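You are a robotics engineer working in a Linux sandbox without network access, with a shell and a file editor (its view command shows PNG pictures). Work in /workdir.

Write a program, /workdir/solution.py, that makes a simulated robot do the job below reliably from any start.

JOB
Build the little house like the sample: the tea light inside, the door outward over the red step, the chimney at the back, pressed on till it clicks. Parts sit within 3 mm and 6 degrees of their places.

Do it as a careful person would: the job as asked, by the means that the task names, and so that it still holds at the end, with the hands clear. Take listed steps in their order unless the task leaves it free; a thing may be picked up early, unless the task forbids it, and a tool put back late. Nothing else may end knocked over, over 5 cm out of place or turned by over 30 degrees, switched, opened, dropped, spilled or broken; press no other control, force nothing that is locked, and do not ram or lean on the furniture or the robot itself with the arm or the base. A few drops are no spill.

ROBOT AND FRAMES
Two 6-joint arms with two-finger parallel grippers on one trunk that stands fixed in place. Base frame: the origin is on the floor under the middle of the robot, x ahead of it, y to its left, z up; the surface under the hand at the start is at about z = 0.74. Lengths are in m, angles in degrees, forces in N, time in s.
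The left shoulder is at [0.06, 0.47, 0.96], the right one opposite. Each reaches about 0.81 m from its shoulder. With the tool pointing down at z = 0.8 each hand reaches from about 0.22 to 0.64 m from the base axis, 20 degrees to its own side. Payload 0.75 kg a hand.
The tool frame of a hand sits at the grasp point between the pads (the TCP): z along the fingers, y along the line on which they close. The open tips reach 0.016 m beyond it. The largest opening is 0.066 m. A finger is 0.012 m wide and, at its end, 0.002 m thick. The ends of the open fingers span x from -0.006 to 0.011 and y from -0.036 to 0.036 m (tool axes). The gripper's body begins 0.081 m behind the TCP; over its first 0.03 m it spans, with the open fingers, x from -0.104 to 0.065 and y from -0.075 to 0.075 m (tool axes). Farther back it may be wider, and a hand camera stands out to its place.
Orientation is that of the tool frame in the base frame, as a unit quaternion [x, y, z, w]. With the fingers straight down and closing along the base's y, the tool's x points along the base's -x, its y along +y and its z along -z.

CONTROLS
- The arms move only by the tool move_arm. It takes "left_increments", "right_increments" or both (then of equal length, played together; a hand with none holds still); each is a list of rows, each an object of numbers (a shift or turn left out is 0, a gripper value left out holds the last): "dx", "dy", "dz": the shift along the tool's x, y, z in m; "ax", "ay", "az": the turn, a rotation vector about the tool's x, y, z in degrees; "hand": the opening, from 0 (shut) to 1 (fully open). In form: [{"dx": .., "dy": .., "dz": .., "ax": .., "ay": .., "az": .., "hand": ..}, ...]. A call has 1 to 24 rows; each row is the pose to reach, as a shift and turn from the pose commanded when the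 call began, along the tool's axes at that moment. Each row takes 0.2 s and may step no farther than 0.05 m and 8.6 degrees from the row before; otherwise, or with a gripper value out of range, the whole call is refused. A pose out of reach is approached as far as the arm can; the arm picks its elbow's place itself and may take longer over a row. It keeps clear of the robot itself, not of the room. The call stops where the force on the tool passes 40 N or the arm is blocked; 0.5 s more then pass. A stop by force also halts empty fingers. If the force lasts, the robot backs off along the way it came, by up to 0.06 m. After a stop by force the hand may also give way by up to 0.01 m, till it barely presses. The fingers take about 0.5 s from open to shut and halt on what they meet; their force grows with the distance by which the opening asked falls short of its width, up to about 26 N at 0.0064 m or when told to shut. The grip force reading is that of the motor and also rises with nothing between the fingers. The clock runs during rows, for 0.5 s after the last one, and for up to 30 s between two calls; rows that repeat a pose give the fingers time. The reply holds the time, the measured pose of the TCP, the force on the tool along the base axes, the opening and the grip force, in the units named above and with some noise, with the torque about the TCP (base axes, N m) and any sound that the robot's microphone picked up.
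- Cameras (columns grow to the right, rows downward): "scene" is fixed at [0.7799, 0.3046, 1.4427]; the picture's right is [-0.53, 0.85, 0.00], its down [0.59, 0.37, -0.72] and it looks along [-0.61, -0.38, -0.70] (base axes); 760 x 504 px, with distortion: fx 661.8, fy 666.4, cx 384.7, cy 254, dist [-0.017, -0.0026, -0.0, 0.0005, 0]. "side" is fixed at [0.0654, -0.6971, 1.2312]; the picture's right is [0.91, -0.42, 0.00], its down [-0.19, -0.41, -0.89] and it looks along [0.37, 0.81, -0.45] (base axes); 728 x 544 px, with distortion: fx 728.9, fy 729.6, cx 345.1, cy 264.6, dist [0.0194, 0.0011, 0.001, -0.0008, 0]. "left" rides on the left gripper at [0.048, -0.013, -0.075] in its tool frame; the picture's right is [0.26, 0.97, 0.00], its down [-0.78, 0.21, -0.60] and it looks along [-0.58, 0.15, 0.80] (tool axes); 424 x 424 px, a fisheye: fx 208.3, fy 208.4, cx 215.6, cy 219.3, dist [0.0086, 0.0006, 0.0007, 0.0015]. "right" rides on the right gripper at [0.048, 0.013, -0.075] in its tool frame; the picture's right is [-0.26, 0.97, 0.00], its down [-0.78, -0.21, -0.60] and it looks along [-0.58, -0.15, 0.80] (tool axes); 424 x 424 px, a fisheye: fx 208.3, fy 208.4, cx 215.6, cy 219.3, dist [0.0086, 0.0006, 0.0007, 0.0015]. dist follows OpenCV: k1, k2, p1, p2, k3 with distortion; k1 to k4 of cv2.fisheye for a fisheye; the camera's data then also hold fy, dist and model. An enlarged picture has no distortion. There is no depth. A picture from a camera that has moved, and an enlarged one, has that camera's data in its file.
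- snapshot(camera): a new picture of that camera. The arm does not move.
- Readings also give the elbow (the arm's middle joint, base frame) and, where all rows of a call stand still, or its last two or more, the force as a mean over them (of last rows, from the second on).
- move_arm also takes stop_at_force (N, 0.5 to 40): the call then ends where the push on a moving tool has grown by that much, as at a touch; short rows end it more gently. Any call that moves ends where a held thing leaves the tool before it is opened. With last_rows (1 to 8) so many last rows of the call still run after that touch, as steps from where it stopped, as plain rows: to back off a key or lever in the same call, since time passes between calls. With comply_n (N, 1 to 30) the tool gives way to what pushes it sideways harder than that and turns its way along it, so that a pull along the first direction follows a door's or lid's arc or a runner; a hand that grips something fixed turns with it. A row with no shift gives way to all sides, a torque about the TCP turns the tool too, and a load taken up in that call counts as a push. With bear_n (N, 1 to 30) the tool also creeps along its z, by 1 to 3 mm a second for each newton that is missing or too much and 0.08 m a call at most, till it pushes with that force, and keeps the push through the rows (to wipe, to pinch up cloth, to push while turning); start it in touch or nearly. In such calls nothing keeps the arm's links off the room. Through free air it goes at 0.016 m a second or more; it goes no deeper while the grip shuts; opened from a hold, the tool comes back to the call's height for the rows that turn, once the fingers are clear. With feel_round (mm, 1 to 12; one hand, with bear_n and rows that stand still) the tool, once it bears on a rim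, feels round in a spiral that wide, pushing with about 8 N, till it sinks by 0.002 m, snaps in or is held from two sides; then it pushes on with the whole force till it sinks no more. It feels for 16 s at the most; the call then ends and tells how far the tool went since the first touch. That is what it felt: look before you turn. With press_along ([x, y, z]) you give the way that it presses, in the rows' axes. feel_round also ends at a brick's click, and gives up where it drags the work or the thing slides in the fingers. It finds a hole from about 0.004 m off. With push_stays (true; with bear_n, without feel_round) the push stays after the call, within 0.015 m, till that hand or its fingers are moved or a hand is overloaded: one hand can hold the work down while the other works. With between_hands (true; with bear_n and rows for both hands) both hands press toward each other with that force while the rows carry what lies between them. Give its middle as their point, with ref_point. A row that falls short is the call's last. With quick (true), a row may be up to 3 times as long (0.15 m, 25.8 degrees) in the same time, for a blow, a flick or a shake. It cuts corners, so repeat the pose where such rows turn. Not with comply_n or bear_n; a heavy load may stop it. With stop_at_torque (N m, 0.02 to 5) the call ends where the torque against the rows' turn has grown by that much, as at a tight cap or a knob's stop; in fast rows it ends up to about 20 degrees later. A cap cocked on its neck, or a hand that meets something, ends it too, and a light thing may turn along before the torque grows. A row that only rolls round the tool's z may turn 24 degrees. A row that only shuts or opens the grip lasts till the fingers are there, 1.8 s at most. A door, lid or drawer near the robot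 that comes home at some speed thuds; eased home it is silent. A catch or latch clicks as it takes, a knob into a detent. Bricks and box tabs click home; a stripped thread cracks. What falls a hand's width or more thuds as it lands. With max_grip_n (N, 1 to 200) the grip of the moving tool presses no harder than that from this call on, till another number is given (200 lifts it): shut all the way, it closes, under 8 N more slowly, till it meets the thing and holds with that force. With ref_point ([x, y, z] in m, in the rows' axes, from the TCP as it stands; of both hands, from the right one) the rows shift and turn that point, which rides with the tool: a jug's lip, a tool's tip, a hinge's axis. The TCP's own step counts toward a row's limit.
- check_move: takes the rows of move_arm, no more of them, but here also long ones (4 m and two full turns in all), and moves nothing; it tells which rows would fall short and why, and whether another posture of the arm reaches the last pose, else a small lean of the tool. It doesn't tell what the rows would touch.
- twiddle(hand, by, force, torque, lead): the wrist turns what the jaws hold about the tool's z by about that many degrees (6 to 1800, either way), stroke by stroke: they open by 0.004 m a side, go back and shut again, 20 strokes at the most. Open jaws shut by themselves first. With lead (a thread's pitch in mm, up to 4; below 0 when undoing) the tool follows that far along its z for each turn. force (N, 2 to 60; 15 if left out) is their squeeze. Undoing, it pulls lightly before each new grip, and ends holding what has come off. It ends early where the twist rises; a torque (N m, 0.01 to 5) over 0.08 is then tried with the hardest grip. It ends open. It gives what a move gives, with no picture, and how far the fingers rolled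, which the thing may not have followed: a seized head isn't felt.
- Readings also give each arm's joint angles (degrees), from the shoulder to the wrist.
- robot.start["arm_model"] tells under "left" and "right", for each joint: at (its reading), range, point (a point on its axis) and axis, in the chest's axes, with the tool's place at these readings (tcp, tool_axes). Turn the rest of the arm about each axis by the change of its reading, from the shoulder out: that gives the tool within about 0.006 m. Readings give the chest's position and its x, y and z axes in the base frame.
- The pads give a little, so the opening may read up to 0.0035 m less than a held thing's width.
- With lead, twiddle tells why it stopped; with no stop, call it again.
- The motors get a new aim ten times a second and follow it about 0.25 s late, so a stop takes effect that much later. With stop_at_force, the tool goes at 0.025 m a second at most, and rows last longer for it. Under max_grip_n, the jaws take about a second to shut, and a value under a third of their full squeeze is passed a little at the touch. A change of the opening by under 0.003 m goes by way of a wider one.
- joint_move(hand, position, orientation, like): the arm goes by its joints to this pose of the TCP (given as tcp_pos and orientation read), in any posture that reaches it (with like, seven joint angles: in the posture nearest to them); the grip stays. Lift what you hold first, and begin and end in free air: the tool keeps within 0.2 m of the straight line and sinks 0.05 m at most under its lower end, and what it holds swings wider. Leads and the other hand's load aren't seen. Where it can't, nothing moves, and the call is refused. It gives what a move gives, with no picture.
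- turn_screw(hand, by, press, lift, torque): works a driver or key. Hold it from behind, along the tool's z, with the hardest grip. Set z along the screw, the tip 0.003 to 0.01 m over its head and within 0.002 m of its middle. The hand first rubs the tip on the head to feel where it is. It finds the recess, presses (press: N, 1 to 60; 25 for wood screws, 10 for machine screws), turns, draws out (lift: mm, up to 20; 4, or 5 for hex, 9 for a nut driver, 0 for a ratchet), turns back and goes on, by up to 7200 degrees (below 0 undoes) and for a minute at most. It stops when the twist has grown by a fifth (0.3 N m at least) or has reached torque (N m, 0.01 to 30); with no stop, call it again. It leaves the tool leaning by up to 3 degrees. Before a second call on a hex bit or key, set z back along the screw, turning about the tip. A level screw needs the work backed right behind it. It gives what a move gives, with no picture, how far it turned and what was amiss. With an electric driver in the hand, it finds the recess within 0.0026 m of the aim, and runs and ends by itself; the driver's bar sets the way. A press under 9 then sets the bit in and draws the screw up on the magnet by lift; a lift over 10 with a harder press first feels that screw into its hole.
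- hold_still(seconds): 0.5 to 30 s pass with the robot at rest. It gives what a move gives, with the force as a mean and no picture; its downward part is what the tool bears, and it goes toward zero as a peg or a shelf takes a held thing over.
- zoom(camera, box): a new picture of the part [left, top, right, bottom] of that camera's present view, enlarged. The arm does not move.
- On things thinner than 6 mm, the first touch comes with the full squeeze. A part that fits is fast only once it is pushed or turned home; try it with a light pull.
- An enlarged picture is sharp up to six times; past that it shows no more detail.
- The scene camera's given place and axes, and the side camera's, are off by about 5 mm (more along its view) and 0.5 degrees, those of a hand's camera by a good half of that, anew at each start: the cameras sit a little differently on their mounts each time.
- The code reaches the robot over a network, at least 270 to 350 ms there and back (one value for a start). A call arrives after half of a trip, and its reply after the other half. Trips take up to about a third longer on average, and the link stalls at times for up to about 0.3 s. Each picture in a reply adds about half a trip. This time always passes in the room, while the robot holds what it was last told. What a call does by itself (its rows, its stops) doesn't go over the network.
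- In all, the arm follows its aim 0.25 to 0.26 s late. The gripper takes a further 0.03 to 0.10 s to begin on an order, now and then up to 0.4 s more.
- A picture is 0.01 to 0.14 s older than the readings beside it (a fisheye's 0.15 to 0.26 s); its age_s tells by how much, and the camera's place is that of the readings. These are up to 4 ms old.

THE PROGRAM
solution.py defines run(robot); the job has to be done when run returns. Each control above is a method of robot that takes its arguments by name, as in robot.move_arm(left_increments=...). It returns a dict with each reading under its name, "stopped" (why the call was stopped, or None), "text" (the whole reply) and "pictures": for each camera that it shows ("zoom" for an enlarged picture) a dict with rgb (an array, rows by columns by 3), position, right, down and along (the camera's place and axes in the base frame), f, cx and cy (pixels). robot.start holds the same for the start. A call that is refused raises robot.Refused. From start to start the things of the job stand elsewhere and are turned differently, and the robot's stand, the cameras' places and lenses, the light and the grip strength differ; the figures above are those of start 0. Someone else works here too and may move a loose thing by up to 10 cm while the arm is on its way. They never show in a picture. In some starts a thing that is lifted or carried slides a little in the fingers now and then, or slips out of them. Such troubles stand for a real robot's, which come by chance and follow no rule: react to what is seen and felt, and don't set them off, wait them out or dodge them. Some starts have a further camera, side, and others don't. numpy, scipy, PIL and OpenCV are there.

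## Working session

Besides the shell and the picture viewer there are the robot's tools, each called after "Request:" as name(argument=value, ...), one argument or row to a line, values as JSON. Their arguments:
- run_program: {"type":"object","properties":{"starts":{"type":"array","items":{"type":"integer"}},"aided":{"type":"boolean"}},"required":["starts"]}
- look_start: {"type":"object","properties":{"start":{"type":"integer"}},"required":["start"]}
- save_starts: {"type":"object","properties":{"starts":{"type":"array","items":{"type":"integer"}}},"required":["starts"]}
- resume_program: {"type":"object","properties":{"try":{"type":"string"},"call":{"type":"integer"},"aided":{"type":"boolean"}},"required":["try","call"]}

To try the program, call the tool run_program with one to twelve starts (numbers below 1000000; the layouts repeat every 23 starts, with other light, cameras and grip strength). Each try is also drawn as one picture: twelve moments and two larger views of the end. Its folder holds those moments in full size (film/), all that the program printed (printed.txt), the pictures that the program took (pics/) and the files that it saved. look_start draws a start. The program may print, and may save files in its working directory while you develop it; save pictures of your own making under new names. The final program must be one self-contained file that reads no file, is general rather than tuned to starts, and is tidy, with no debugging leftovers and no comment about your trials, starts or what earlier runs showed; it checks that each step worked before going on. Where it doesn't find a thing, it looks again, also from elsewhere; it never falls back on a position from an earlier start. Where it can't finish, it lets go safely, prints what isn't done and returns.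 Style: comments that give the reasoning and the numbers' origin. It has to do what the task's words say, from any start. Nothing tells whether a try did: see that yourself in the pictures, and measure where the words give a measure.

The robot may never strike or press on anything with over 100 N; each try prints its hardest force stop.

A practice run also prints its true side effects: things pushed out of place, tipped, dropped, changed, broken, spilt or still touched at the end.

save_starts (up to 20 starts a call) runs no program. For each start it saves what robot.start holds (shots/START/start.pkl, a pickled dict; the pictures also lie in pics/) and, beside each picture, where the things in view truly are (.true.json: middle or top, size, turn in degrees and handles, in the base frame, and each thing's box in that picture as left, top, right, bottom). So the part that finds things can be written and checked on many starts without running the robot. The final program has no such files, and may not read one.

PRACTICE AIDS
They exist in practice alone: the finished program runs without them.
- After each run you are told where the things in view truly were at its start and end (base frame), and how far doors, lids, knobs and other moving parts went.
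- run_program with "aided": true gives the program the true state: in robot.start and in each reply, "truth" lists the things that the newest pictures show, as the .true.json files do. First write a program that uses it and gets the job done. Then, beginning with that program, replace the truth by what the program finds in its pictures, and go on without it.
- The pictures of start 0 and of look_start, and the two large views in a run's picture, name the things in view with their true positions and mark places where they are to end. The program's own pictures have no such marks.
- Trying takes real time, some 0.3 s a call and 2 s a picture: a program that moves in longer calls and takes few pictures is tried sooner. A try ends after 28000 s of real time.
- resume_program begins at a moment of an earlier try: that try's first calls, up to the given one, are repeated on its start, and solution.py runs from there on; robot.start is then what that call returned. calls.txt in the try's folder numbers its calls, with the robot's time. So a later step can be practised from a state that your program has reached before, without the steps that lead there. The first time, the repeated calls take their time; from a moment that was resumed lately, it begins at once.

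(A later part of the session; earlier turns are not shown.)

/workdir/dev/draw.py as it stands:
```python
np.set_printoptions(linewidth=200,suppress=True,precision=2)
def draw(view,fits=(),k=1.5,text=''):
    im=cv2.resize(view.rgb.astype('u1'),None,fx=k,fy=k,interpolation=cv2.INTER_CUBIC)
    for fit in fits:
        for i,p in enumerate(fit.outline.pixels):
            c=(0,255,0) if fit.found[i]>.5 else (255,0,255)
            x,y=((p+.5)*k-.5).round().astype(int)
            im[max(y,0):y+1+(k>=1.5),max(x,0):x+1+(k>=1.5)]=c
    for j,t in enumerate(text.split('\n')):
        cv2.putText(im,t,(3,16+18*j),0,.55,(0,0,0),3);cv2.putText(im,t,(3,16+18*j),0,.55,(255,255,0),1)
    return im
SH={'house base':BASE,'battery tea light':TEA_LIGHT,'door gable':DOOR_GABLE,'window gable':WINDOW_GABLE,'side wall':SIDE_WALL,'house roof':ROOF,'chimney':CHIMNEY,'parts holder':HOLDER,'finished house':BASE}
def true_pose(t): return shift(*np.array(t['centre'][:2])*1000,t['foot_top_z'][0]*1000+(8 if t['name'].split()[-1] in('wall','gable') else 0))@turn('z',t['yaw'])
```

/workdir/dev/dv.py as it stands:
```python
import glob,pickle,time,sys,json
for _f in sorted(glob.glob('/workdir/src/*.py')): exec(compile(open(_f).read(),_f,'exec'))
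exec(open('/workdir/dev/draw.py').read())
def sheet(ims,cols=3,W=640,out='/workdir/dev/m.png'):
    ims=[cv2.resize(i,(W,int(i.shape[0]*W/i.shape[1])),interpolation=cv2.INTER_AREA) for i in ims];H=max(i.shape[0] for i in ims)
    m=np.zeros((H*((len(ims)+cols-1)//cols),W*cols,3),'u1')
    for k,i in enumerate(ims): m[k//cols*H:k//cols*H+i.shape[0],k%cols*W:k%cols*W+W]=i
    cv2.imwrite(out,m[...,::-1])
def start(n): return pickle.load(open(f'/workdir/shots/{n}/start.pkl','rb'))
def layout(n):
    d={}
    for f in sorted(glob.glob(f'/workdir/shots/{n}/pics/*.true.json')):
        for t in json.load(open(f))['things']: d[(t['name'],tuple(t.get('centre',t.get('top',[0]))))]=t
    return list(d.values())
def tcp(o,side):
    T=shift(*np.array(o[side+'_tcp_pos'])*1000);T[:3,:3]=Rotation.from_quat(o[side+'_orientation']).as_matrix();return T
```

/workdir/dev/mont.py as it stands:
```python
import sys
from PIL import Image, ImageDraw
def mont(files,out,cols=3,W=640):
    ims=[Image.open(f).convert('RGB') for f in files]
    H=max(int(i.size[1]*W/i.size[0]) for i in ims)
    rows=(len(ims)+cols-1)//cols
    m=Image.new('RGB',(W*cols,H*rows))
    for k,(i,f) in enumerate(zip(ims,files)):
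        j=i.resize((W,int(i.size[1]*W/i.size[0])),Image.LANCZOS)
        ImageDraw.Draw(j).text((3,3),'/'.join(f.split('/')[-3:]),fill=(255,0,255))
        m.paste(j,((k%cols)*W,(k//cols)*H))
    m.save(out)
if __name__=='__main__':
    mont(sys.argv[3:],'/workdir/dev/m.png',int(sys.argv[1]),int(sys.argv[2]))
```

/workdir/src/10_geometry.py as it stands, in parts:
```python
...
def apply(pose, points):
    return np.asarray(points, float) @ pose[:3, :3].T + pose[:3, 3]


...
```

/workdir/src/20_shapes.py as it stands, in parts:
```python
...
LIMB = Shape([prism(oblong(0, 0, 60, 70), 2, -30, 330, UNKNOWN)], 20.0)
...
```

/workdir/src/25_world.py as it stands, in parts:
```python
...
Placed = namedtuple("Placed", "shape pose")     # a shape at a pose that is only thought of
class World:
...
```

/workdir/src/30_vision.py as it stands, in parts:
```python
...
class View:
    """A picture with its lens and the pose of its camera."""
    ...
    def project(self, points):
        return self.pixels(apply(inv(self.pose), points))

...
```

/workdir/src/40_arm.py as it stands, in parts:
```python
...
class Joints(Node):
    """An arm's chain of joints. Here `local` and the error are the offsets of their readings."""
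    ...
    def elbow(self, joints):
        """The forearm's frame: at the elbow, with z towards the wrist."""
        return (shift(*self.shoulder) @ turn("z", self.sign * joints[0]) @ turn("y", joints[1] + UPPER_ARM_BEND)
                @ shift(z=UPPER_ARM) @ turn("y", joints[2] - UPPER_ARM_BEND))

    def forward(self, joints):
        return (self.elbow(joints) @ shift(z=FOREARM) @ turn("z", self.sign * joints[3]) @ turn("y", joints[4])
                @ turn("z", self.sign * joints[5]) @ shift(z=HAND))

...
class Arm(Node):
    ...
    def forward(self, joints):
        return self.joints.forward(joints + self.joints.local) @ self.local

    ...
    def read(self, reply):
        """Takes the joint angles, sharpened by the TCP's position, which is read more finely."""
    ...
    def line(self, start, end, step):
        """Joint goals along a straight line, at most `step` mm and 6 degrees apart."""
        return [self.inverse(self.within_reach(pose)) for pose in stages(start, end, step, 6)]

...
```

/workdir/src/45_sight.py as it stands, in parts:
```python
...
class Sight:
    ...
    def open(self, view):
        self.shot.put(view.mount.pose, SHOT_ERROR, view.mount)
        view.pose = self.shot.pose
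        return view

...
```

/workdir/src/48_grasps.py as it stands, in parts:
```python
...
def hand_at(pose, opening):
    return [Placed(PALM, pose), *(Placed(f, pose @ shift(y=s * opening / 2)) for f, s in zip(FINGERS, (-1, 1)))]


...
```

```bash
cd /workdir; cat dev/tr.sh; cat dev/trace.py; cat dev/inject.py; cat dev/pics.py; cat dev/th.py; ls runs/021_start13; sh dev/tr.sh 021_start13 0 60 | cut -c1-170 | head -70
```

```text
# usage: tr.sh RUN FROM TO [grep -v pattern]
awk -v a=$2 -v b=$3 '$1+0>=a && $1+0<=b' /workdir/runs/$1/trace.txt | sed 's/  */ /g; s/\[ /[/g; s/ \]/]/g; s/-0\. /0 /g; s/\([0-9]\)\. /\1 /g;s/\([0-9]\)\.\]/\1]/g' | grep -v -E "${4:-^$}" | cut -c1-200
# development wrapper: logs what the program does into trace.txt and overlays into oNNN.jpg
import os as _os
_run=run;_T={'depth':0,'fits':[],'out':None,'truth':{}}
def _p(*a):
    r=_T['robot'];print('%4d %4.0f'%(len(r.log)-1,_T.get('t',0)),'  '*_T['depth'],*a,file=_T['out'],flush=True)
def _nm(x): return getattr(x,'name',None) or getattr(x,'side',None) or ('G(lean %.0f hd %.0f tip %s w%.0f)'%(180-tilt_of(x.pose),wrap(yaw_of(x.pose)+180),apply(x.pose,TIP).round(),x.width) if isinstance(x,Grasp) else 'P(%s %s)'%(_nm(x.home),x.pose[:3,3].round()) if isinstance(x,Place) else x.round(1) if isinstance(x,np.ndarray) and x.ndim==1 else ','.join(b.name for b in x) if type(x) is list and x and isinstance(x[0],Body) else '')
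def _off(p): return min((to_six(inv(q.pose)@p.pose) for q in p.seats),key=norm).round(1)
def _step(cls,n):
    f=getattr(cls,n)
    def g(s,*a,**k):
        _T['b']=s;_p(n.upper(),*[_nm(x) for x in a]);_T['depth']+=1;p=a[0].held if n=='deliver' else None
        try: r=f(s,*a,**k)
        except Trouble as e:
            if not getattr(e,'told',0): e.told=1;_p('TROUBLE',e);print('@%d'%(len(_T['robot'].log)-1),end=' ')
            raise
        finally: _T['depth']-=1
        if n=='deliver': _p('=>',p.name,_off(p))
        if n=='measure_house': _p('=>',*[_off(p) for p in s.parts if p.parent])
        if n=='survey': _p('cal',*[(x.side[0],x.joints.local) for x in s.arms])
        if n=='slide_base': _p('=>',site_of(s.base))
        if n in('hunt','find'):
            for p in (a if n=='hunt' else a[0] if len(a[0])<4 else []): _p('=>',p.name,p.middle.round(1),'tilt %.0f yaw %.0f'%(tilt_of(p.pose),yaw_of(p.pose)),_truth(p))
        return r
    setattr(cls,n,g)
def _truth(p):
    for n,k,o in _T['robot'].log[::-1][:12]:
        t=[(np.array(t['centre'])*1000,t['tilt'],t['yaw']) for t in o.get('truth',[]) if p.name in t['name']]
        if t: return 'TRUE %s tilt %s yaw %s'%min(t,key=lambda t:norm(t[0]-p.middle))
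    return ''
for _n in 'survey find hunt hunt_at inspect take pick put press release deliver slide_base recover find_door measure_house resume set_down advance leave drag'.split():
    if hasattr(Builder,_n): _step(Builder,_n)
def _wrap(cls,n,after):
    f=getattr(cls,n)
    def g(s,*a,**k):
        r=f(s,*a,**k);after(s,r,*a,**k);return r
    setattr(cls,n,g)
def _glide(s,r,pose,*a,**k):
    pt=s.held.local[:3,3] if s.held else TIP
    _p('glide',(apply(s.pose,pt)-apply(pose,pt)).round(1),'push %g'%(a[1] if len(a)>1 else k.get('push',0)),'w %.1f'%s.width,'z %.1f'%(apply(pose,pt)[2]-740))
_wrap(Arm,'glide',_glide)
_wrap(Arm,'read',lambda s,r,reply:_T.update(t=reply['time_s']))
_fi=Fit.__init__
def _fit(s,view,bodies,*a,**k):
    b=bodies[0];r0=inv(view.pose)@b.pose;_fi(s,view,bodies,*a,**k);s.moved=to_six(inv(r0)@inv(view.pose)@b.pose);_T['fits'].append(s)
Fit.__init__=_fit
def _save(view,fits,t): cv2.imwrite('o%03d.jpg'%view.call,draw(view,fits,1.5,'%d '%view.call+t)[...,::-1],[1,92])
def _match(s,r,view,*groups,**k):
    fits=_T['fits'];_T['fits']=[]
    t=['%s%s %.2f/%d %s'%(f.play.bodies[0].name,'+'*(len(f.play.bodies)>1),share(f.found),len(f.found),f.moved.round(1) if len(fits)<3 else '') for f in fits]
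    miss=[b.name for b in r if not r[b]]
    _p('see',view.cam+('*' if view.lens else ''),' | '.join(t),'MISS '+','.join(miss) if miss else '');_save(view,fits,'\n'.join(x.split('[')[0] for x in t))
_wrap(Sight,'match',_match)
def _try(s,r,views,body,*a,**k):
    fits=_T['fits'];_T['fits']=[];n=len(views);sets=[fits[i:i+n] for i in range(0,len(fits),n)];sc=[share(np.concatenate([f.found for f in x])) for x in sets]
    _p('try',views[0].cam,body.name,'%.2f'%r,to_six(body.pose).round(),np.round(sc,2) if n>1 else '',[v.call for v in views] if n>1 else '')
    for v,f in zip(views,sets[int(np.argmax(sc))]): _save(v,[f],body.name)
_wrap(Sight,'try_poses',_try)
def _pic(s,r,cam,*a,**k):
    if r: r.call=len(_T['robot'].log)-1;r.cam=cam
_wrap(Sight,'picture',_pic)
_SHAPES=[BASE,HOLDER,HOUSE,SIDE_WALL,DOOR_GABLE,WINDOW_GABLE,ROOF,CHIMNEY,TEA_LIGHT,PALM,LIMB,*FINGERS,TRUNK]
_lp=likely_poses
def likely_poses(views,shape,centre,reach,count):
    t0=_tm.time();r=_lp(views,shape,centre,reach,count);log=_T['robot'].log
    _p('likely',apply(r[0],shape.middle).round(),'tilt %.0f'%tilt_of(r[0]),'%.0fs'%(_tm.time()-t0),[v.call for v in views])
    if shape in _SHAPES and all(o.shape in _SHAPES for v in views for o in v.others):
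        _pk.dump(dict(shape=_SHAPES.index(shape),centre=centre,reach=reach,views=[(log[v.call][2],v.mount.pose,[(_SHAPES.index(o.shape),o.pose) for o in v.others]) for v in views]),open('hunt%03d.pkl'%(len(log)-1),'wb'))
    return r
def run(robot):
    _T['robot']=robot=Rec(robot);_T['out']=open('trace.txt','w')
    try: _run(robot)
    except Exception: _p(_tb.format_exc());print(_tb.format_exc()[-400:])
    finally: robot.save()
# development only: opens the fingers on purpose during a carry, to exercise the recovery
_I={}
_follow=Arm.follow
def _inj_follow(s,goals):
    if not _I:
        _I['r']=r=np.random.default_rng(SALT+int(abs(sum(s.link.start['left_tcp_pos']))*1e4));_I['names']=list(r.choice(DROPS,min(NDROP,len(DROPS)),replace=False));print('inject',*_I['names'])
    if s.held and s.held.name in _I['names'] and len(goals)>6:
        _I['names']=[n for n in _I['names'] if n!=s.held.name];k=max(1,_I['r'].integers(-2,len(goals)-1))
        aims=[]
        for goal in goals[:k+2]:
            s.lead=np.clip(s.lead+6*(goal-s.goal),-FRICTION,FRICTION);s.goal=goal;aims.append(goal+s.lead)
        s.send(aims[:k]);_p('INJECT',s.held.name,k,len(goals),s.held.middle.round())
        try: s.send(aims[k:],s.width+7)
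        except Trouble: s.pinching=True;raise
        p=s.held;s.held=None;p.lose();p.upset=True;s.start_afresh();raise Trouble(f'the {p.name} was dropped')
    _follow(s,goals)
Arm.follow=_inj_follow
# usage: pics.py COLS W RUN:call,call ... : raw pictures of a run in dev/m.png
exec(open('/workdir/dev/dv.py').read())
ims=[]
for a in sys.argv[3:]:
    r,cs=a.split(':');l=pickle.load(open(f'/workdir/runs/{r}/log.pkl','rb'))
    for c in cs.split(','):
        im=np.array(list(l[int(c)][2]['pictures'].values())[0]['rgb']).copy();cv2.putText(im,c,(5,25),0,.9,(255,0,255),2);ims.append(im)
sheet(ims,int(sys.argv[1]),int(sys.argv[2]))
# usage: th.py RUN NAME [FROM] : history of a thing's true place relative to the base
import pickle,sys,numpy as np
l=pickle.load(open(f'/workdir/runs/{sys.argv[1]}/log.pkl','rb'));last=None;B=None
for i,(n,k,o) in enumerate(l):
    T=o.get('truth',[]);B=next((t for t in T if t['name']=='house base'),B);row=[]
    for t in T:
        if any(x in t['name'] for x in sys.argv[2].split(',')) and B:
            d=(np.array(t['centre'])-B['centre'])*1000;z=(d[0]+1j*d[1])*np.exp(-1j*np.radians(B['yaw']))
            row.append('%s %.1f %.1f z%.0f t%d y%d'%(t['name'][:9],z.real,z.imag,t['centre'][2]*1000-740,t['tilt'],(t['yaw']-B['yaw']+180)%360-180))
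    if row and row!=last and i>=int((sys.argv+[0])[3]): print(i,' | '.join(row));last=row
calls.txt
film
film.png
log.pkl
o007.jpg
o016.jpg
o017.jpg
o018.jpg
o019.jpg
o020.jpg
o021.jpg
o022.jpg
o023.jpg
o024.jpg
o025.jpg
o026.jpg
o027.jpg
o028.jpg
o037.jpg
o038.jpg
o039.jpg
o043.jpg
o045.jpg
o047.jpg
o048.jpg
o049.jpg
o052.jpg
o054.jpg
o056.jpg
o057.jpg
o058.jpg
o059.jpg
o060.jpg
o064.jpg
o065.jpg
o067.jpg
o068.jpg
o069.jpg
o070.jpg
o072.jpg
o073.jpg
o075.jpg
o076.jpg
o077.jpg
o078.jpg
o080.jpg
o081.jpg
o083.jpg
o084.jpg
o085.jpg
o086.jpg
o088.jpg
o089.jpg
o093.jpg
o094.jpg
o096.jpg
o097.jpg
o098.jpg
o099.jpg
o100.jpg
o101.jpg
o102.jpg
o106.jpg
o108.jpg
o110.jpg
o111.jpg
o112.jpg
o115.jpg
o117.jpg
o119.jpg
o120.jpg
o121.jpg
o122.jpg
o123.jpg
o127.jpg
o128.jpg
o130.jpg
o131.jpg
o132.jpg
o133.jpg
o135.jpg
o136.jpg
o138.jpg
o139.jpg
o140.jpg
o141.jpg
o143.jpg
o144.jpg
o146.jpg
o147.jpg
o148.jpg
o149.jpg
o151.jpg
o152.jpg
o156.jpg
o157.jpg
o159.jpg
o160.jpg
o161.jpg
o162.jpg
o163.jpg
o164.jpg
o165.jpg
o169.jpg
o171.jpg
o173.jpg
o174.jpg
o175.jpg
o178.jpg
o180.jpg
o182.jpg
o183.jpg
o184.jpg
o185.jpg
o186.jpg
o190.jpg
o191.jpg
o193.jpg
o194.jpg
o195.jpg
o196.jpg
o198.jpg
o199.jpg
o201.jpg
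o202.jpg
o203.jpg
o204.jpg
o206.jpg
o207.jpg
o209.jpg
o210.jpg
o211.jpg
o212.jpg
o214.jpg
o215.jpg
o219.jpg
o220.jpg
o222.jpg
o223.jpg
o224.jpg
o225.jpg
o226.jpg
o227.jpg
o228.jpg
o232.jpg
o234.jpg
o236.jpg
o237.jpg
o238.jpg
o241.jpg
o243.jpg
o245.jpg
o246.jpg
o247.jpg
o248.jpg
o249.jpg
o253.jpg
o254.jpg
o256.jpg
o257.jpg
o258.jpg
o259.jpg
o261.jpg
o262.jpg
o264.jpg
o265.jpg
o266.jpg
o267.jpg
o269.jpg
o270.jpg
o272.jpg
o273.jpg
o274.jpg
o275.jpg
o277.jpg
o278.jpg
o282.jpg
o283.jpg
pics
printed.txt
solution.py
trace.txt
 0 0 SURVEY
 3 12 glide [1.1 0.2 1.1] push 0 w 66.3 z 304.2
 4 15 glide [-1.9 0.8 -2.1] push 0 w 66.3 z 304.2
 5 19 glide [1.8 -0.5 1.2] push 0 w 66.1 z 304.2
 6 22 glide [-1.6 -0.1 -0.5] push 0 w 66.1 z 304.2
 7 22 see scene* 
 7 22 FIND sample,base,holder,roof,tea light,chimney
 16 22 try scene sample 0.90 [517 -268 740 0 0 -114] 
 16 22 try scene sample 0.91 [516 -266 740 0 0 -114] 
 17 22 try scene base 0.13 [516 -48 740 0 0 117] 
 17 22 try scene base 0.73 [515 -50 740 0 0 -64] 
 18 22 try scene holder 0.02 [455 -554 740 0 0 -67] 
 18 22 try scene holder 0.02 [453 -554 740 0 0 -66] 
 19 22 try scene holder 0.60 [446 170 740 0 0 63] 
 19 22 try scene holder 0.61 [445 170 740 0 0 63] 
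 20 22 try scene roof 0.05 [316 -419 740 0 0 -154] 
 20 22 try scene roof 0.06 [315 -418 740 0 0 -154] 
 21 22 try scene roof 0.03 [439 -540 740 0 0 -168] 
 21 22 try scene roof 0.03 [439 -540 740 0 0 -168] 
 22 22 try scene roof 0.09 [457 -390 740 0 0 -119] 
 22 22 try scene roof 0.09 [458 -390 740 0 0 -119] 
 23 22 try scene tea light 0.10 [334 -530 740 0 0 -1] 
 23 22 try scene tea light 0.13 [334 -530 740 0 0 -1] 
 24 22 try scene tea light 0.03 [451 -492 740 0 0 0] 
 24 22 try scene tea light 0.03 [451 -492 740 0 0 0] 
 25 22 try scene tea light 0.03 [344 -319 740 0 0 0] 
 25 22 try scene tea light 0.01 [344 -316 740 0 0 -180] 
 26 22 try scene chimney 0.03 [267 173 740 0 0 1] 
 26 22 try scene chimney 0.03 [266 172 740 0 0 1] 
 27 22 try scene chimney 0.03 [264 -363 740 0 0 -0] 
 27 22 try scene chimney 0.04 [264 -363 740 0 0 180] 
 28 22 try scene chimney 0.03 [264 -324 740 0 0 -0] 
 28 22 try scene chimney 0.04 [264 -324 740 0 0 -0] 
 37 22 try side roof 0.81 [377 -181 740 0 0 90] 
 37 22 try side roof 0.82 [377 -181 740 0 0 90] 
 38 22 try side tea light 0.94 [371 -77 740 0 0 0] 
 38 22 try side tea light 0.93 [370 -77 740 0 0 0] 
 39 22 try side chimney 1.00 [370 17 740 0 0 2] 
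 39 22 try side chimney 1.00 [370 17 740 0 0 2] 
 43 57 see left* sample+ 0.44/452 [24.5 12.2 28.4 -1.7 -4.8 2.7] MISS holder,base,side wall,side wall,door gable,window gable,chimney
 45 59 see left finger+ 0.74/94 [4 0.4 -3.1 -0.1 0 0.2] 
 47 61 see left finger+ 0.93/90 [0.3 -0.1 -0.5 0 0 0] 
 48 61 see left* sample+ 0.61/310 [25.6 16.9 32.3 -1.2 -5 2.9] 
 49 61 see left holder+ 0.49/469 [0.3 -0.3 0.8 0.3 -0.2 0.3] MISS door gable,window gable
 52 72 see right* sample+ 0.68/973 [-15.3 3.4 -7 -0.4 0.1 3.9] MISS holder,tea light,roof,chimney
 54 74 see right finger+ 1.00/95 [0.4 -2.2 2.4 0.1 0 -0] 
 56 76 see right finger+ 0.97/88 [0.2 0 -0.3 0 0 -0] 
 57 76 see right* sample+ 0.67/921 [-0.3 0.1 0 0 0 -0] MISS holder,tea light,roof,chimney
 58 76 see right base 0.99/680 [-0.6 0 1.7 0.1 0.3 -0] 
 58 76 FIND_DOOR
 59 76 see scene holder+ 0.64/501 [-0.1 -0.1 -0.1 0 0 -0] MISS side wall
 60 76 see side holder+ 0.34/579 [0 10.2 -3.3 0.2 0.1 0.8] MISS holder,side wall,side wall,door gable,window gable
```

```bash
cd /workdir; cd runs/021_start13; python3 ../../dev/mont.py 3 520 $PWD/o007.jpg $PWD/o017.jpg $PWD/o019.jpg $PWD/o049.jpg $PWD/o059.jpg $PWD/o060.jpg; python3 - <<'E'
import pickle,numpy as np
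l=pickle.load(open('log.pkl','rb'))
for i in (0,7,49):
    print(i,[(t['name'],(np.array(t['centre'])*1000).round().tolist(),t['yaw']) for t in l[i][2].get('truth',[])])
E
```

```text
Traceback (most recent call last):
  File "<stdin>", line 4, in <module>
KeyError: 'yaw'
```

View /workdir/dev/m.png

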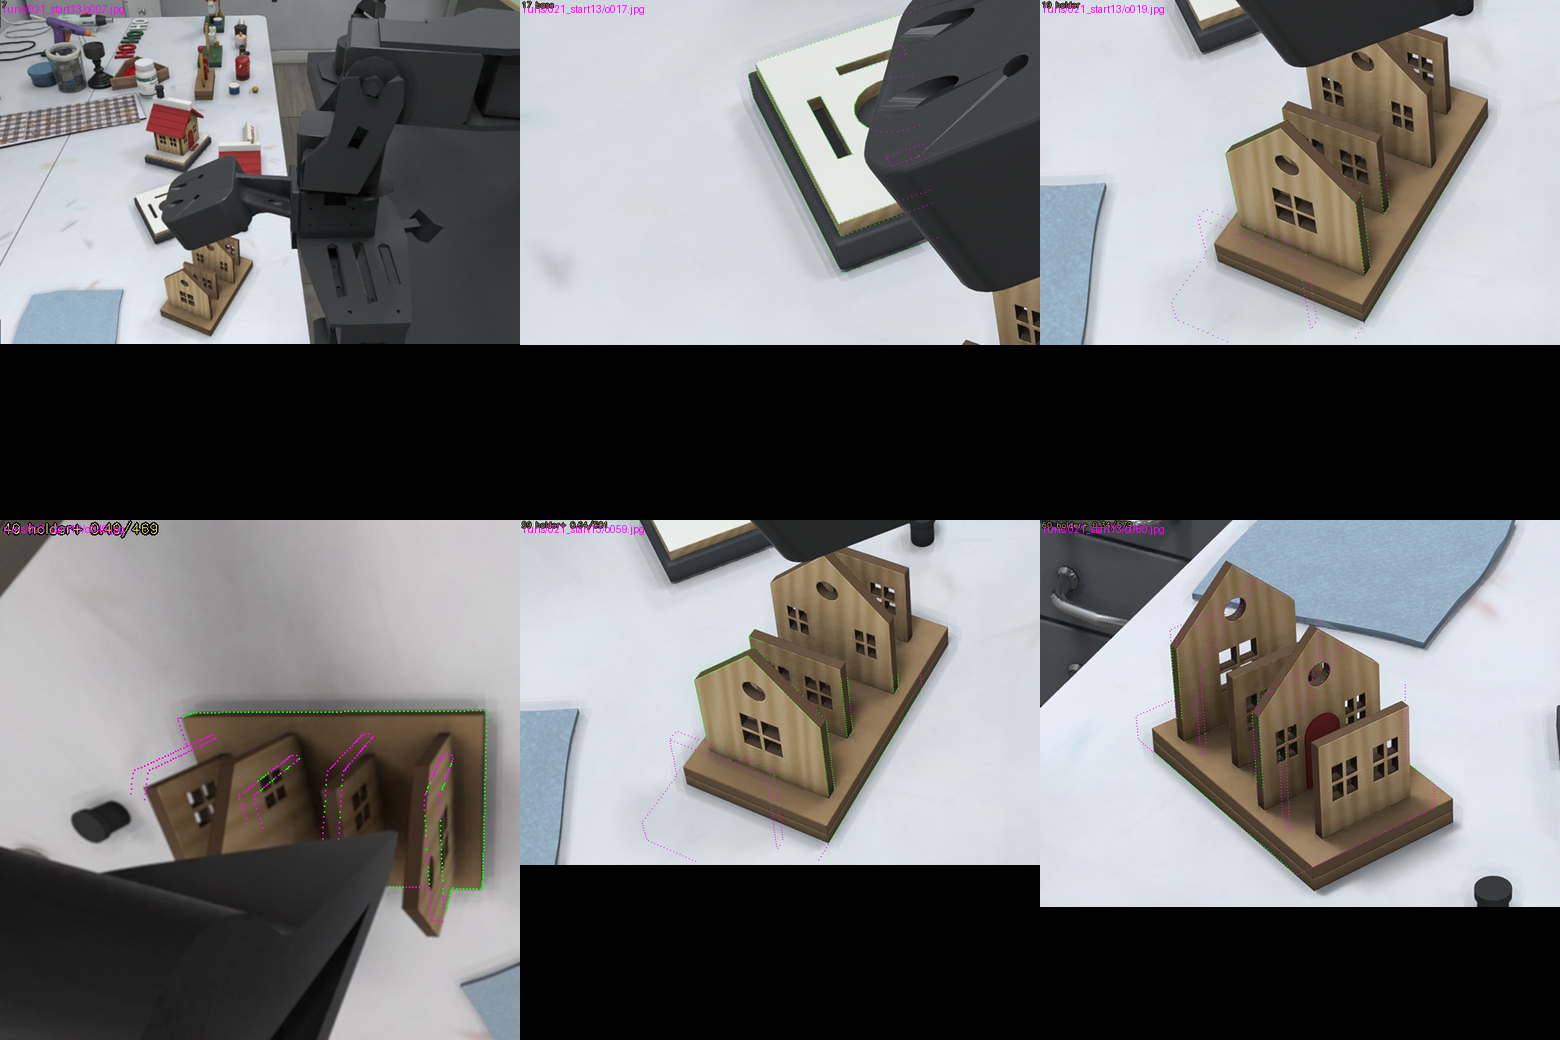

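```bash
cd /workdir; python3 - <<'E'
import pickle,numpy as np,glob,os
for n in sorted(int(os.path.basename(p)) for p in glob.glob('shots/*')):
    s=pickle.load(open(f'shots/{n}/start.pkl','rb'));P=s['pictures']
    print(n,(np.array(P['scene']['position'])*100).round().astype(int),(np.array(P['side']['position'])*100).round().astype(int) if 'side' in P else '',end='; ')
E
echo; sh dev/tr.sh 021_start14 40 120 | cut -c1-150 | head -80
```

```text
0 [ 78  30 144] [  7 -70 123]; 1 [-12 -34 157] [ 95  17 140]; 2 [103 -62 138] [ 82  42 148]; 3 [ 76  21 151] [-25 -71 164]; 4 [101  -1 139] [-118 -106  207]; 5 [ 94   4 143] [ 16 -82 118]; 6 [ 94 -55 150] [  3  15 150]; 7 [ 70  60 138] [103 -46 138]; 8 [102 -60 175] [ 90  94 204]; 9 [102 -52 143] [ 91  79 164]; 10 [119 -50 182] [ 44 -85 182]; 11 [-19  23 144] [ 15 -70 148]; 12 [-16 -35 148] [ 87   7 152]; 13 [ 36  63 136] [-48 -37 156]; 14 [ 43  75 132] [-47  40 153]; 15 [  2 -68 133] [ 87  19 133]; 16 [-37  60 165] [-86 112 220]; 17 [ 14  52 137] [ 87  41 137]; 18 [-29 -38 141] [ 90   6 141]; 19 [-10  45 139] [ 93   9 139]; 20 [ 62  29 155] [ -7 -70 182]; 21 [  3  24 154] [ -5 -82 181]; 22 [-35 -28 185] [ 76  20 157]; 23 [-12  48 133] [ 77  36 142]; 24 [-19 -42 148] [-75 -74 187]; 25 [ 98 -38 159] [ 45 -80 187]; 26 [-11  50 132] [-22 -44 132]; 27 [-15 -36 160] [ 80  44 133]; 28 [ -7  42 139] [  1 -75 122]; 29 [ 91  66 157] [ 92 -71 138]; 30 [104 -47 136] [ 70  61 136]; 31 [107 -35 186] [  6  25 158]; 32 [106 -51 140] [ 69  41 159]; 33 [116 -52 184] [ 64  40 157]; 34 [-42  49 157] [  9 -77 138]; 35 [-31 -32 132] [-71 -50 199]; 36 [-16 -33 138] [ 84 -77 159]; 37 [ 95 -24 150] [ 55  86 175]; 38 [  1  40 148] [ 95  30 173]; 39 [-45  46 169] [ 63  40 150]; 
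 40 61 see right base 0.92/587 [0.1 -0.6 0.9 -0.3 -0.3 -0.2] 
 40 61 FIND_DOOR
 41 61 see scene holder+ 0.99/700 [-0.3 0.1 0.1 0 0 0] 
 42 61 see side holder+ 0.99/719 [0.2 3.6 -0.3 -0.1 -0.1 0.3] 
 45 68 see right* sample+ 0.92/968 [0 -3.9 -0.4 -0.4 0.2 -0.2] 
 46 68 see right holder+ 0.93/646 [-0.2 -0.4 1 0.1 0.1 0] 
 46 68 cal ('l', array([2.37, -1.04, 1.21, 0.21, -2.94, 4.52])) ('r', array([1.79, 0.37, -0.21, -4.78, 1.18, -0.35]))
 47 68 see scene* sample 0.93/448 | holder+ 0.96/423 | base 0.93/440 | tea light 1.00/56 | roof 0.92/188 | chimney 1.00/33 
 47 68 PICK left tea light G(lean 5 hd -180 tip [0 0 9] w37)
 47 68 TAKE left tea light G(lean 5 hd -180 tip [0 0 9] w37)
 53 86 see left* sample+ 0.88/322 [-2 -3.9 0.3 -0.3 0.3 -0.1] 
 54 86 see left tea light 0.87/166 [0.4 -0.1 3 0.4 0.3 0] 
 56 93 glide [1.5 -0.9 -1.3] push 0 w 52.0 z 28.7
 57 96 glide [0.4 -0.7 1.2] push 0 w 52.0 z 28.7
 58 96 see left tea light 0.84/151 [0.1 0.1 1.6 0 0 0.1] 
 59 100 glide [-0.5 0.4 -0.9] push 0 w 52.0 z 20.8
 60 106 glide [0.7 -0.4 -1.2] push 0 w 52.0 z 8.8
 61 109 glide [-0.1 0.3 -1.6] push 0 w 52.0 z 8.8
 63 116 glide [-1 0.3 -1] push 0 w 35.8 z 21.5
 64 116 see left tea light 0.59/195 [0.6 0.1 1.3 0.2 0.2 0.3] MISS tea light
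 65 116 see scene tea light 0.76/101 [0.3 0.2 0.4 0 1.3 -0.1] 
 66 116 see side tea light 0.59/72 [0.3 -0.1 0.3 -0.1 -0.3 0.1] MISS tea light
 66 116 DELIVER left P(base [450 14 758])
 66 116 PUT left P(base [450 14 758])
 69 124 see left* sample+ 0.95/437 [5.8 -2.4 1.1 -0.5 0.2 0.7] 
 70 124 see left base 0.87/301 [-0.8 0.5 1.3 0 -0.1 -0] | tea light 0.68/190 [1.9 0.1 0.4 0.4 -1.8 -0] 
 71 124 see scene base 0.89/616 [1.2 -2 -0.8 -0.1 0 0.8] | tea light 0.39/161 [-0.3 -0.2 -0.7 0.3 0.3 -0.5] MISS tea light
 72 124 see side base 0.97/685 [2.5 -1.6 1.4 0 0 0.1] | tea light 0.32/167 [-0.1 0 -0.3 0 0.2 -0.3] MISS tea light
 74 132 glide [-0.9 0.7 -3.6] push 0 w 35.8 z 31.0
 75 136 glide [0 0.6 -1] push 0 w 35.8 z 31.0
 76 136 see left base 0.90/284 [-0.1 0.2 -0.4 0 -0.1 0.1] | tea light 0.62/186 [-0.2 0 0.6 0.2 -0.5 0.1] MISS tea light
 77 136 see scene base 0.88/608 [0 -0.9 -0.4 -0.1 0.1 -0] | tea light 0.82/162 [-0.8 -0.1 -0.2 0.6 0.9 0.1] 
 78 136 see side base 0.98/650 [1 -0.7 0.7 0 0 0] | tea light 0.76/148 [0 0 0.1 -0.1 0 0.1] 
 79 143 glide [-0.5 0.2 -0.7] push 2 w 35.8 z 25.0
 80 148 glide [-1.1 0.1 -2.5] push 2 w 35.8 z 25.0
 82 154 glide [-0.5 0 2] push 2.5 w 35.8 z 18.0
 83 159 glide [-0.6 -0.1 1.8] push 4 w 35.8 z 18.0
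 84 163 glide [-0.5 0.8 1.9] push 6 w 35.8 z 18.0
 86 168 glide [1.6 -1.4 4.7] push 0 w 35.8 z 31.0
 87 172 glide [0.1 -0.7 0.9] push 0 w 35.8 z 31.0
 88 172 see left base 0.92/244 [-0.1 0.2 -0.2 0 -0.1 0.1] | tea light 0.64/186 [0.3 0.1 0.3 -0.1 -0.9 0] MISS tea light
 89 172 see scene base 0.92/611 [0.6 -1.2 -0.4 -0.1 0.1 0.1] | tea light 0.86/166 [-0.2 -0.1 0 0.1 0.6 0.1] 
 90 172 see side base 0.98/654 [0.8 -0.8 0.3 0 0 -0.2] | tea light 0.76/165 [0.3 -0.2 0.2 -0.2 -0.1 0.3] 
 91 180 glide [-0.9 1.1 -0.2] push 2 w 35.8 z 25.0
 91 180 TROUBLE the left arm does not reach there
 91 180 RECOVER
 91 180 TROUBLE the left arm does not reach there
 91 180 RECOVER
 91 180 TROUBLE the left arm does not reach there
 91 180 RECOVER
 91 180 TROUBLE the left arm does not reach there
 91 180 LEAVE
 91 180 RECOVER
 91 180 TROUBLE the left arm does not reach there
 91 180 RECOVER
 91 180 TROUBLE the left arm does not reach there
 91 180 RECOVER
 91 180 TROUBLE the left arm does not reach there
 91 180 RECOVER
 91 180 TROUBLE the left arm does not reach there
```

```bash
cd /workdir/runs/021_start14; python3 ../../dev/mont.py 3 520 $PWD/o058.jpg $PWD/o064.jpg $PWD/o065.jpg $PWD/o076.jpg $PWD/o077.jpg $PWD/o078.jpg; cd /workdir; python3 dev/th.py 021_start14 "tea" 60 | head -20; grep -n "TEA_LIGHT = " -A2 old/src_v2/20*
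```

```text
60 battery t 175.6 53.0 z18 t0 y-102
63 battery t 175.6 53.0 z39 t0 y-102
67 battery t 1.8 -9.0 z70 t0 y24
68 battery t 0.9 -9.4 z61 t0 y24
70 battery t 0.9 -9.4 z59 t1 y24
73 battery t -1.3 0.5 z50 t1 y24
74 battery t 0.0 -0.0 z45 t1 y24
75 battery t -0.9 -0.4 z48 t1 y24
76 battery t -0.5 -1.3 z48 t1 y24
79 battery t 0.4 -0.9 z42 t1 y24
80 battery t 0.4 -0.9 z40 t0 y24
81 battery t 0.4 -0.9 z38 t1 y24
83 battery t 0.0 -0.0 z38 t1 y24
84 battery t 0.4 -0.9 z38 t1 y24
85 battery t -0.4 0.9 z51 t1 y24
86 battery t -2.2 0.1 z54 t1 y24
87 battery t -0.4 0.9 z50 t1 y24
91 battery t 0.4 -0.9 z42 t1 y23
129:TEA_LIGHT = Shape([lathe([(0, 17.8), (2, 18.4)], UNKNOWN),      # its foot is lost in its own shadow
130-                   lathe([(2, 18.4), (16.2, 18.3)], WHITE, sides=48),
131-                   lathe([(16.2, 2.65), (22.6, 4.65), (30.3, 2.55), (35.7, 0.3)], AMBER, sides=16)], 1.0, AMBER)
```

View /workdir/dev/m.png

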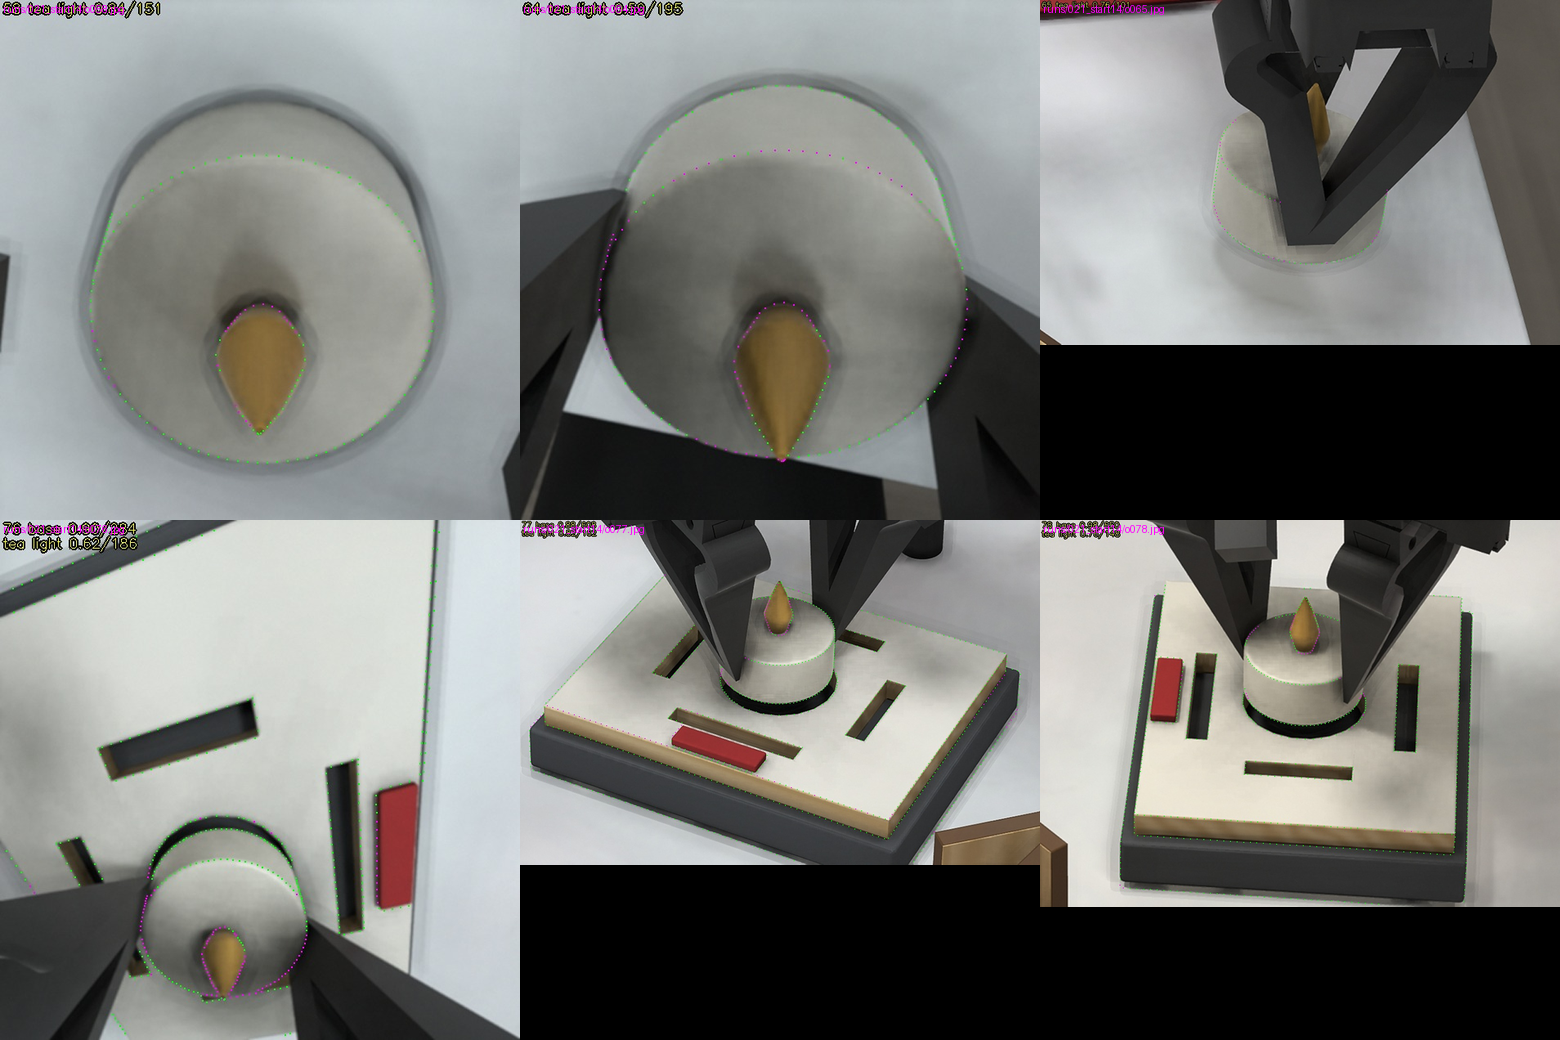

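```bash
cd /workdir; for r in 021_start5 021_start3 $(ls runs | grep ^019 | head -4); do echo -n "$r "; python3 dev/th.py $r "tea" | tail -1; done; sh dev/tr.sh 021_start5 0 400 | grep -A32 "PUT.*758" | grep -E "glide|=>" | head -12
```

```text
021_start5 186 battery t 0.0 0.0 z36 t0 y101
021_start3 172 battery t 0.0 0.0 z36 t0 y-171
019_start10 153 battery t 0.2 -1.0 z36 t0 y-40
019_start6 91 battery t 0.6 -0.8 z36 t0 y-13
 81 136 glide [-0.6 -1.8 -9.4] push 0 w 50.6 z 71.9
 83 141 glide [-0.7 -2 -8.2] push 0 w 50.6 z 111.8
 84 144 glide [-0.7 -2.3 -4.9] push 0 w 50.6 z 111.8
 152 275 glide [-0.4 0.9 -1.5] push 0 w 35.8 z 31.0
 156 282 glide [-1.1 -1.4 -2.7] push 2 w 35.8 z 25.0
 158 289 glide [0 -0.7 1.1] push 2.5 w 35.8 z 18.0
 160 295 glide [-1.5 -1.2 -2.2] push 0 w 51.5 z 46.5
 164 297 => tea light [-0.3 0 0.5 -0.2 -0.1 0]
 172 313 glide [0.1 2 2.5] push 0 w 60.7 z 41.2
 173 316 glide [-1.1 -0.2 -3.1] push 0 w 60.7 z 41.2
 174 319 glide [-2.9 -3.5 -4.9] push 0 w 60.7 z 41.2
 175 323 glide [0.5 -0.6 0.7] push 0 w 60.7 z 41.2
```

```bash
cd /workdir; cat dev/dv.py | head -30; cat > /tmp/t.py <<'E'
exec(open('/workdir/dev/dv.py').read())
ims=[]
for r,c in (('021_start13',7),('021_start14',7),('021_start7',7),('021_start5',7)):
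    l=pickle.load(open(f'/workdir/runs/{r}/log.pkl','rb'));o=l[c][2];v=View(list(o['pictures'].values())[0]);im=np.clip(v.rgb*1.6,0,255).astype(np.uint8).copy()
    for side in ('left','right'):
        J=Joints(World(),side);q=np.delete(o[side+'_joint angles'],2);p=J.forward(q)
        for sh,pose in [*hand_at(p,66),Placed(LIMB,J.elbow(q))]:
            for s in sh.solids:
                for a,b in s.edges:
                    u=v.project(apply(pose,[a,b])).astype(int);cv2.line(im,tuple(map(int,u[0])),tuple(map(int,u[1])),(0,255,0),1)
    ims.append(im)
sheet(ims,2,760)
E
python3 /tmp/t.py
```

```text
import glob,pickle,time,sys,json
for _f in sorted(glob.glob('/workdir/src/*.py')): exec(compile(open(_f).read(),_f,'exec'))
exec(open('/workdir/dev/draw.py').read())
def sheet(ims,cols=3,W=640,out='/workdir/dev/m.png'):
    ims=[cv2.resize(i,(W,int(i.shape[0]*W/i.shape[1])),interpolation=cv2.INTER_AREA) for i in ims];H=max(i.shape[0] for i in ims)
    m=np.zeros((H*((len(ims)+cols-1)//cols),W*cols,3),'u1')
    for k,i in enumerate(ims): m[k//cols*H:k//cols*H+i.shape[0],k%cols*W:k%cols*W+W]=i
    cv2.imwrite(out,m[...,::-1])
def start(n): return pickle.load(open(f'/workdir/shots/{n}/start.pkl','rb'))
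def layout(n):
    d={}
    for f in sorted(glob.glob(f'/workdir/shots/{n}/pics/*.true.json')):
        for t in json.load(open(f))['things']: d[(t['name'],tuple(t.get('centre',t.get('top',[0]))))]=t
    return list(d.values())
def tcp(o,side):
    T=shift(*np.array(o[side+'_tcp_pos'])*1000);T[:3,:3]=Rotation.from_quat(o[side+'_orientation']).as_matrix();return TTraceback (most recent call last):
  File "/tmp/t.py", line 6, in <module>
    J=Joints(World(),side);q=np.delete(o[side+'_joint angles'],2);p=J.forward(q)
                                       ~^^^^^^^^^^^^^^^^^^^^^^
KeyError: 'left_joint angles'
```

View /workdir/dev/m.png

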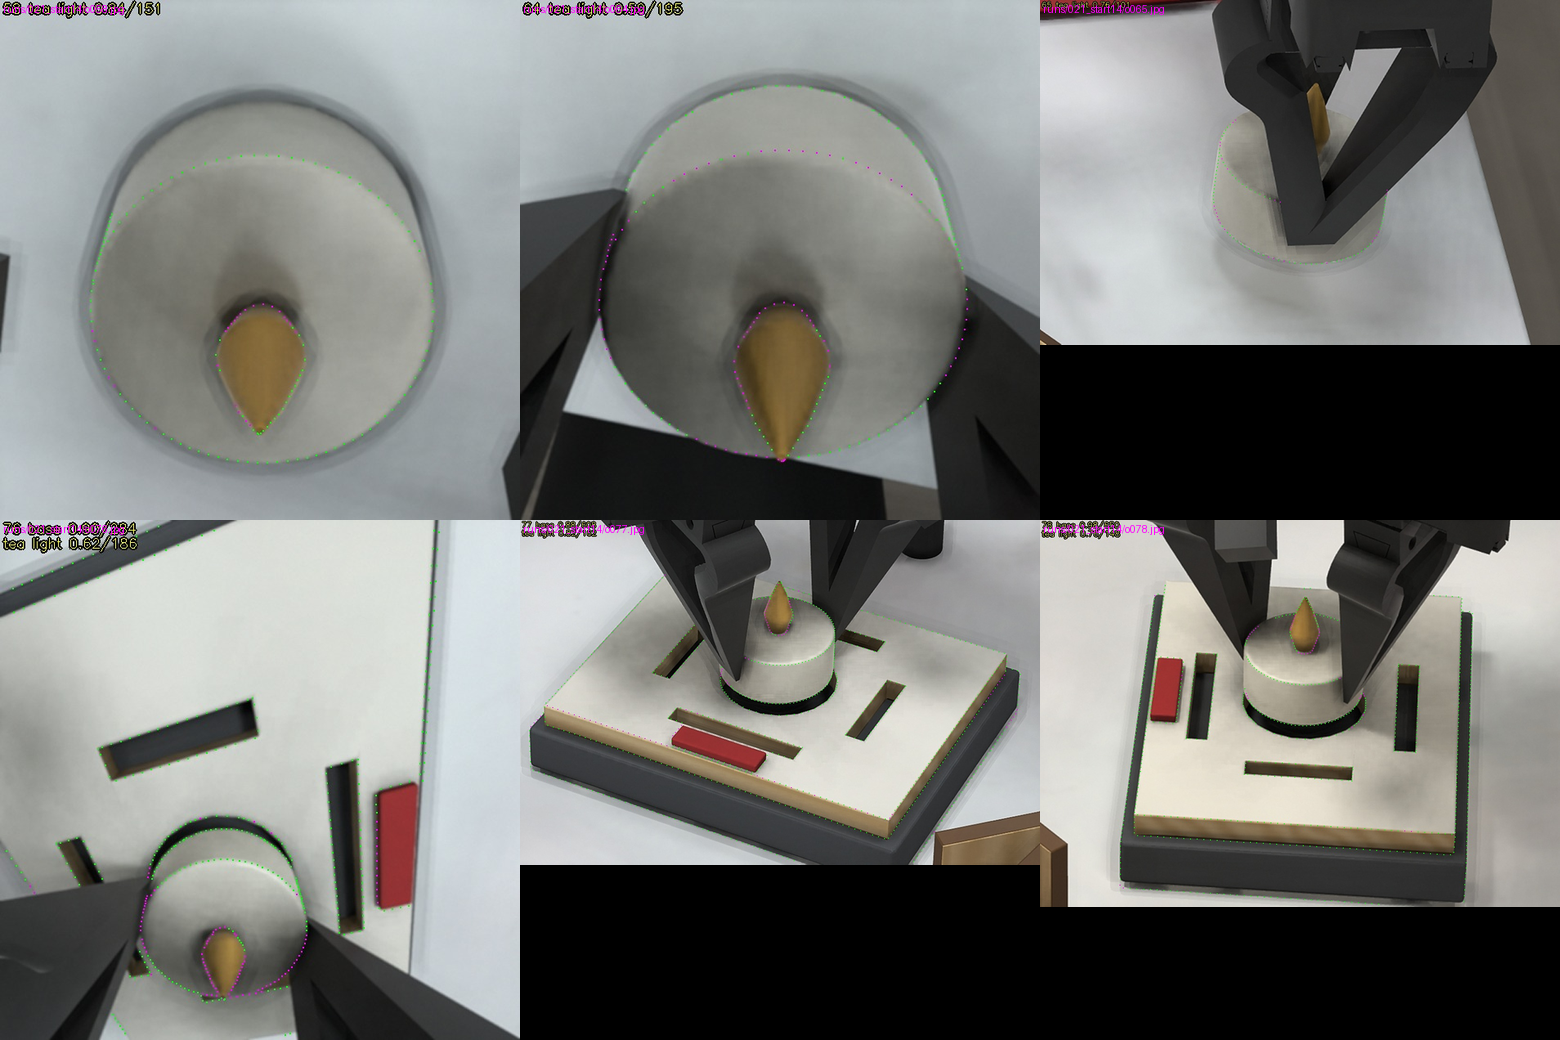

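```bash
cd /workdir; sed -i "s/q=np.delete(o\[side/q=np.delete(l[c-1][2][side/" /tmp/t.py; python3 /tmp/t.py
```

```text
(no output)
```

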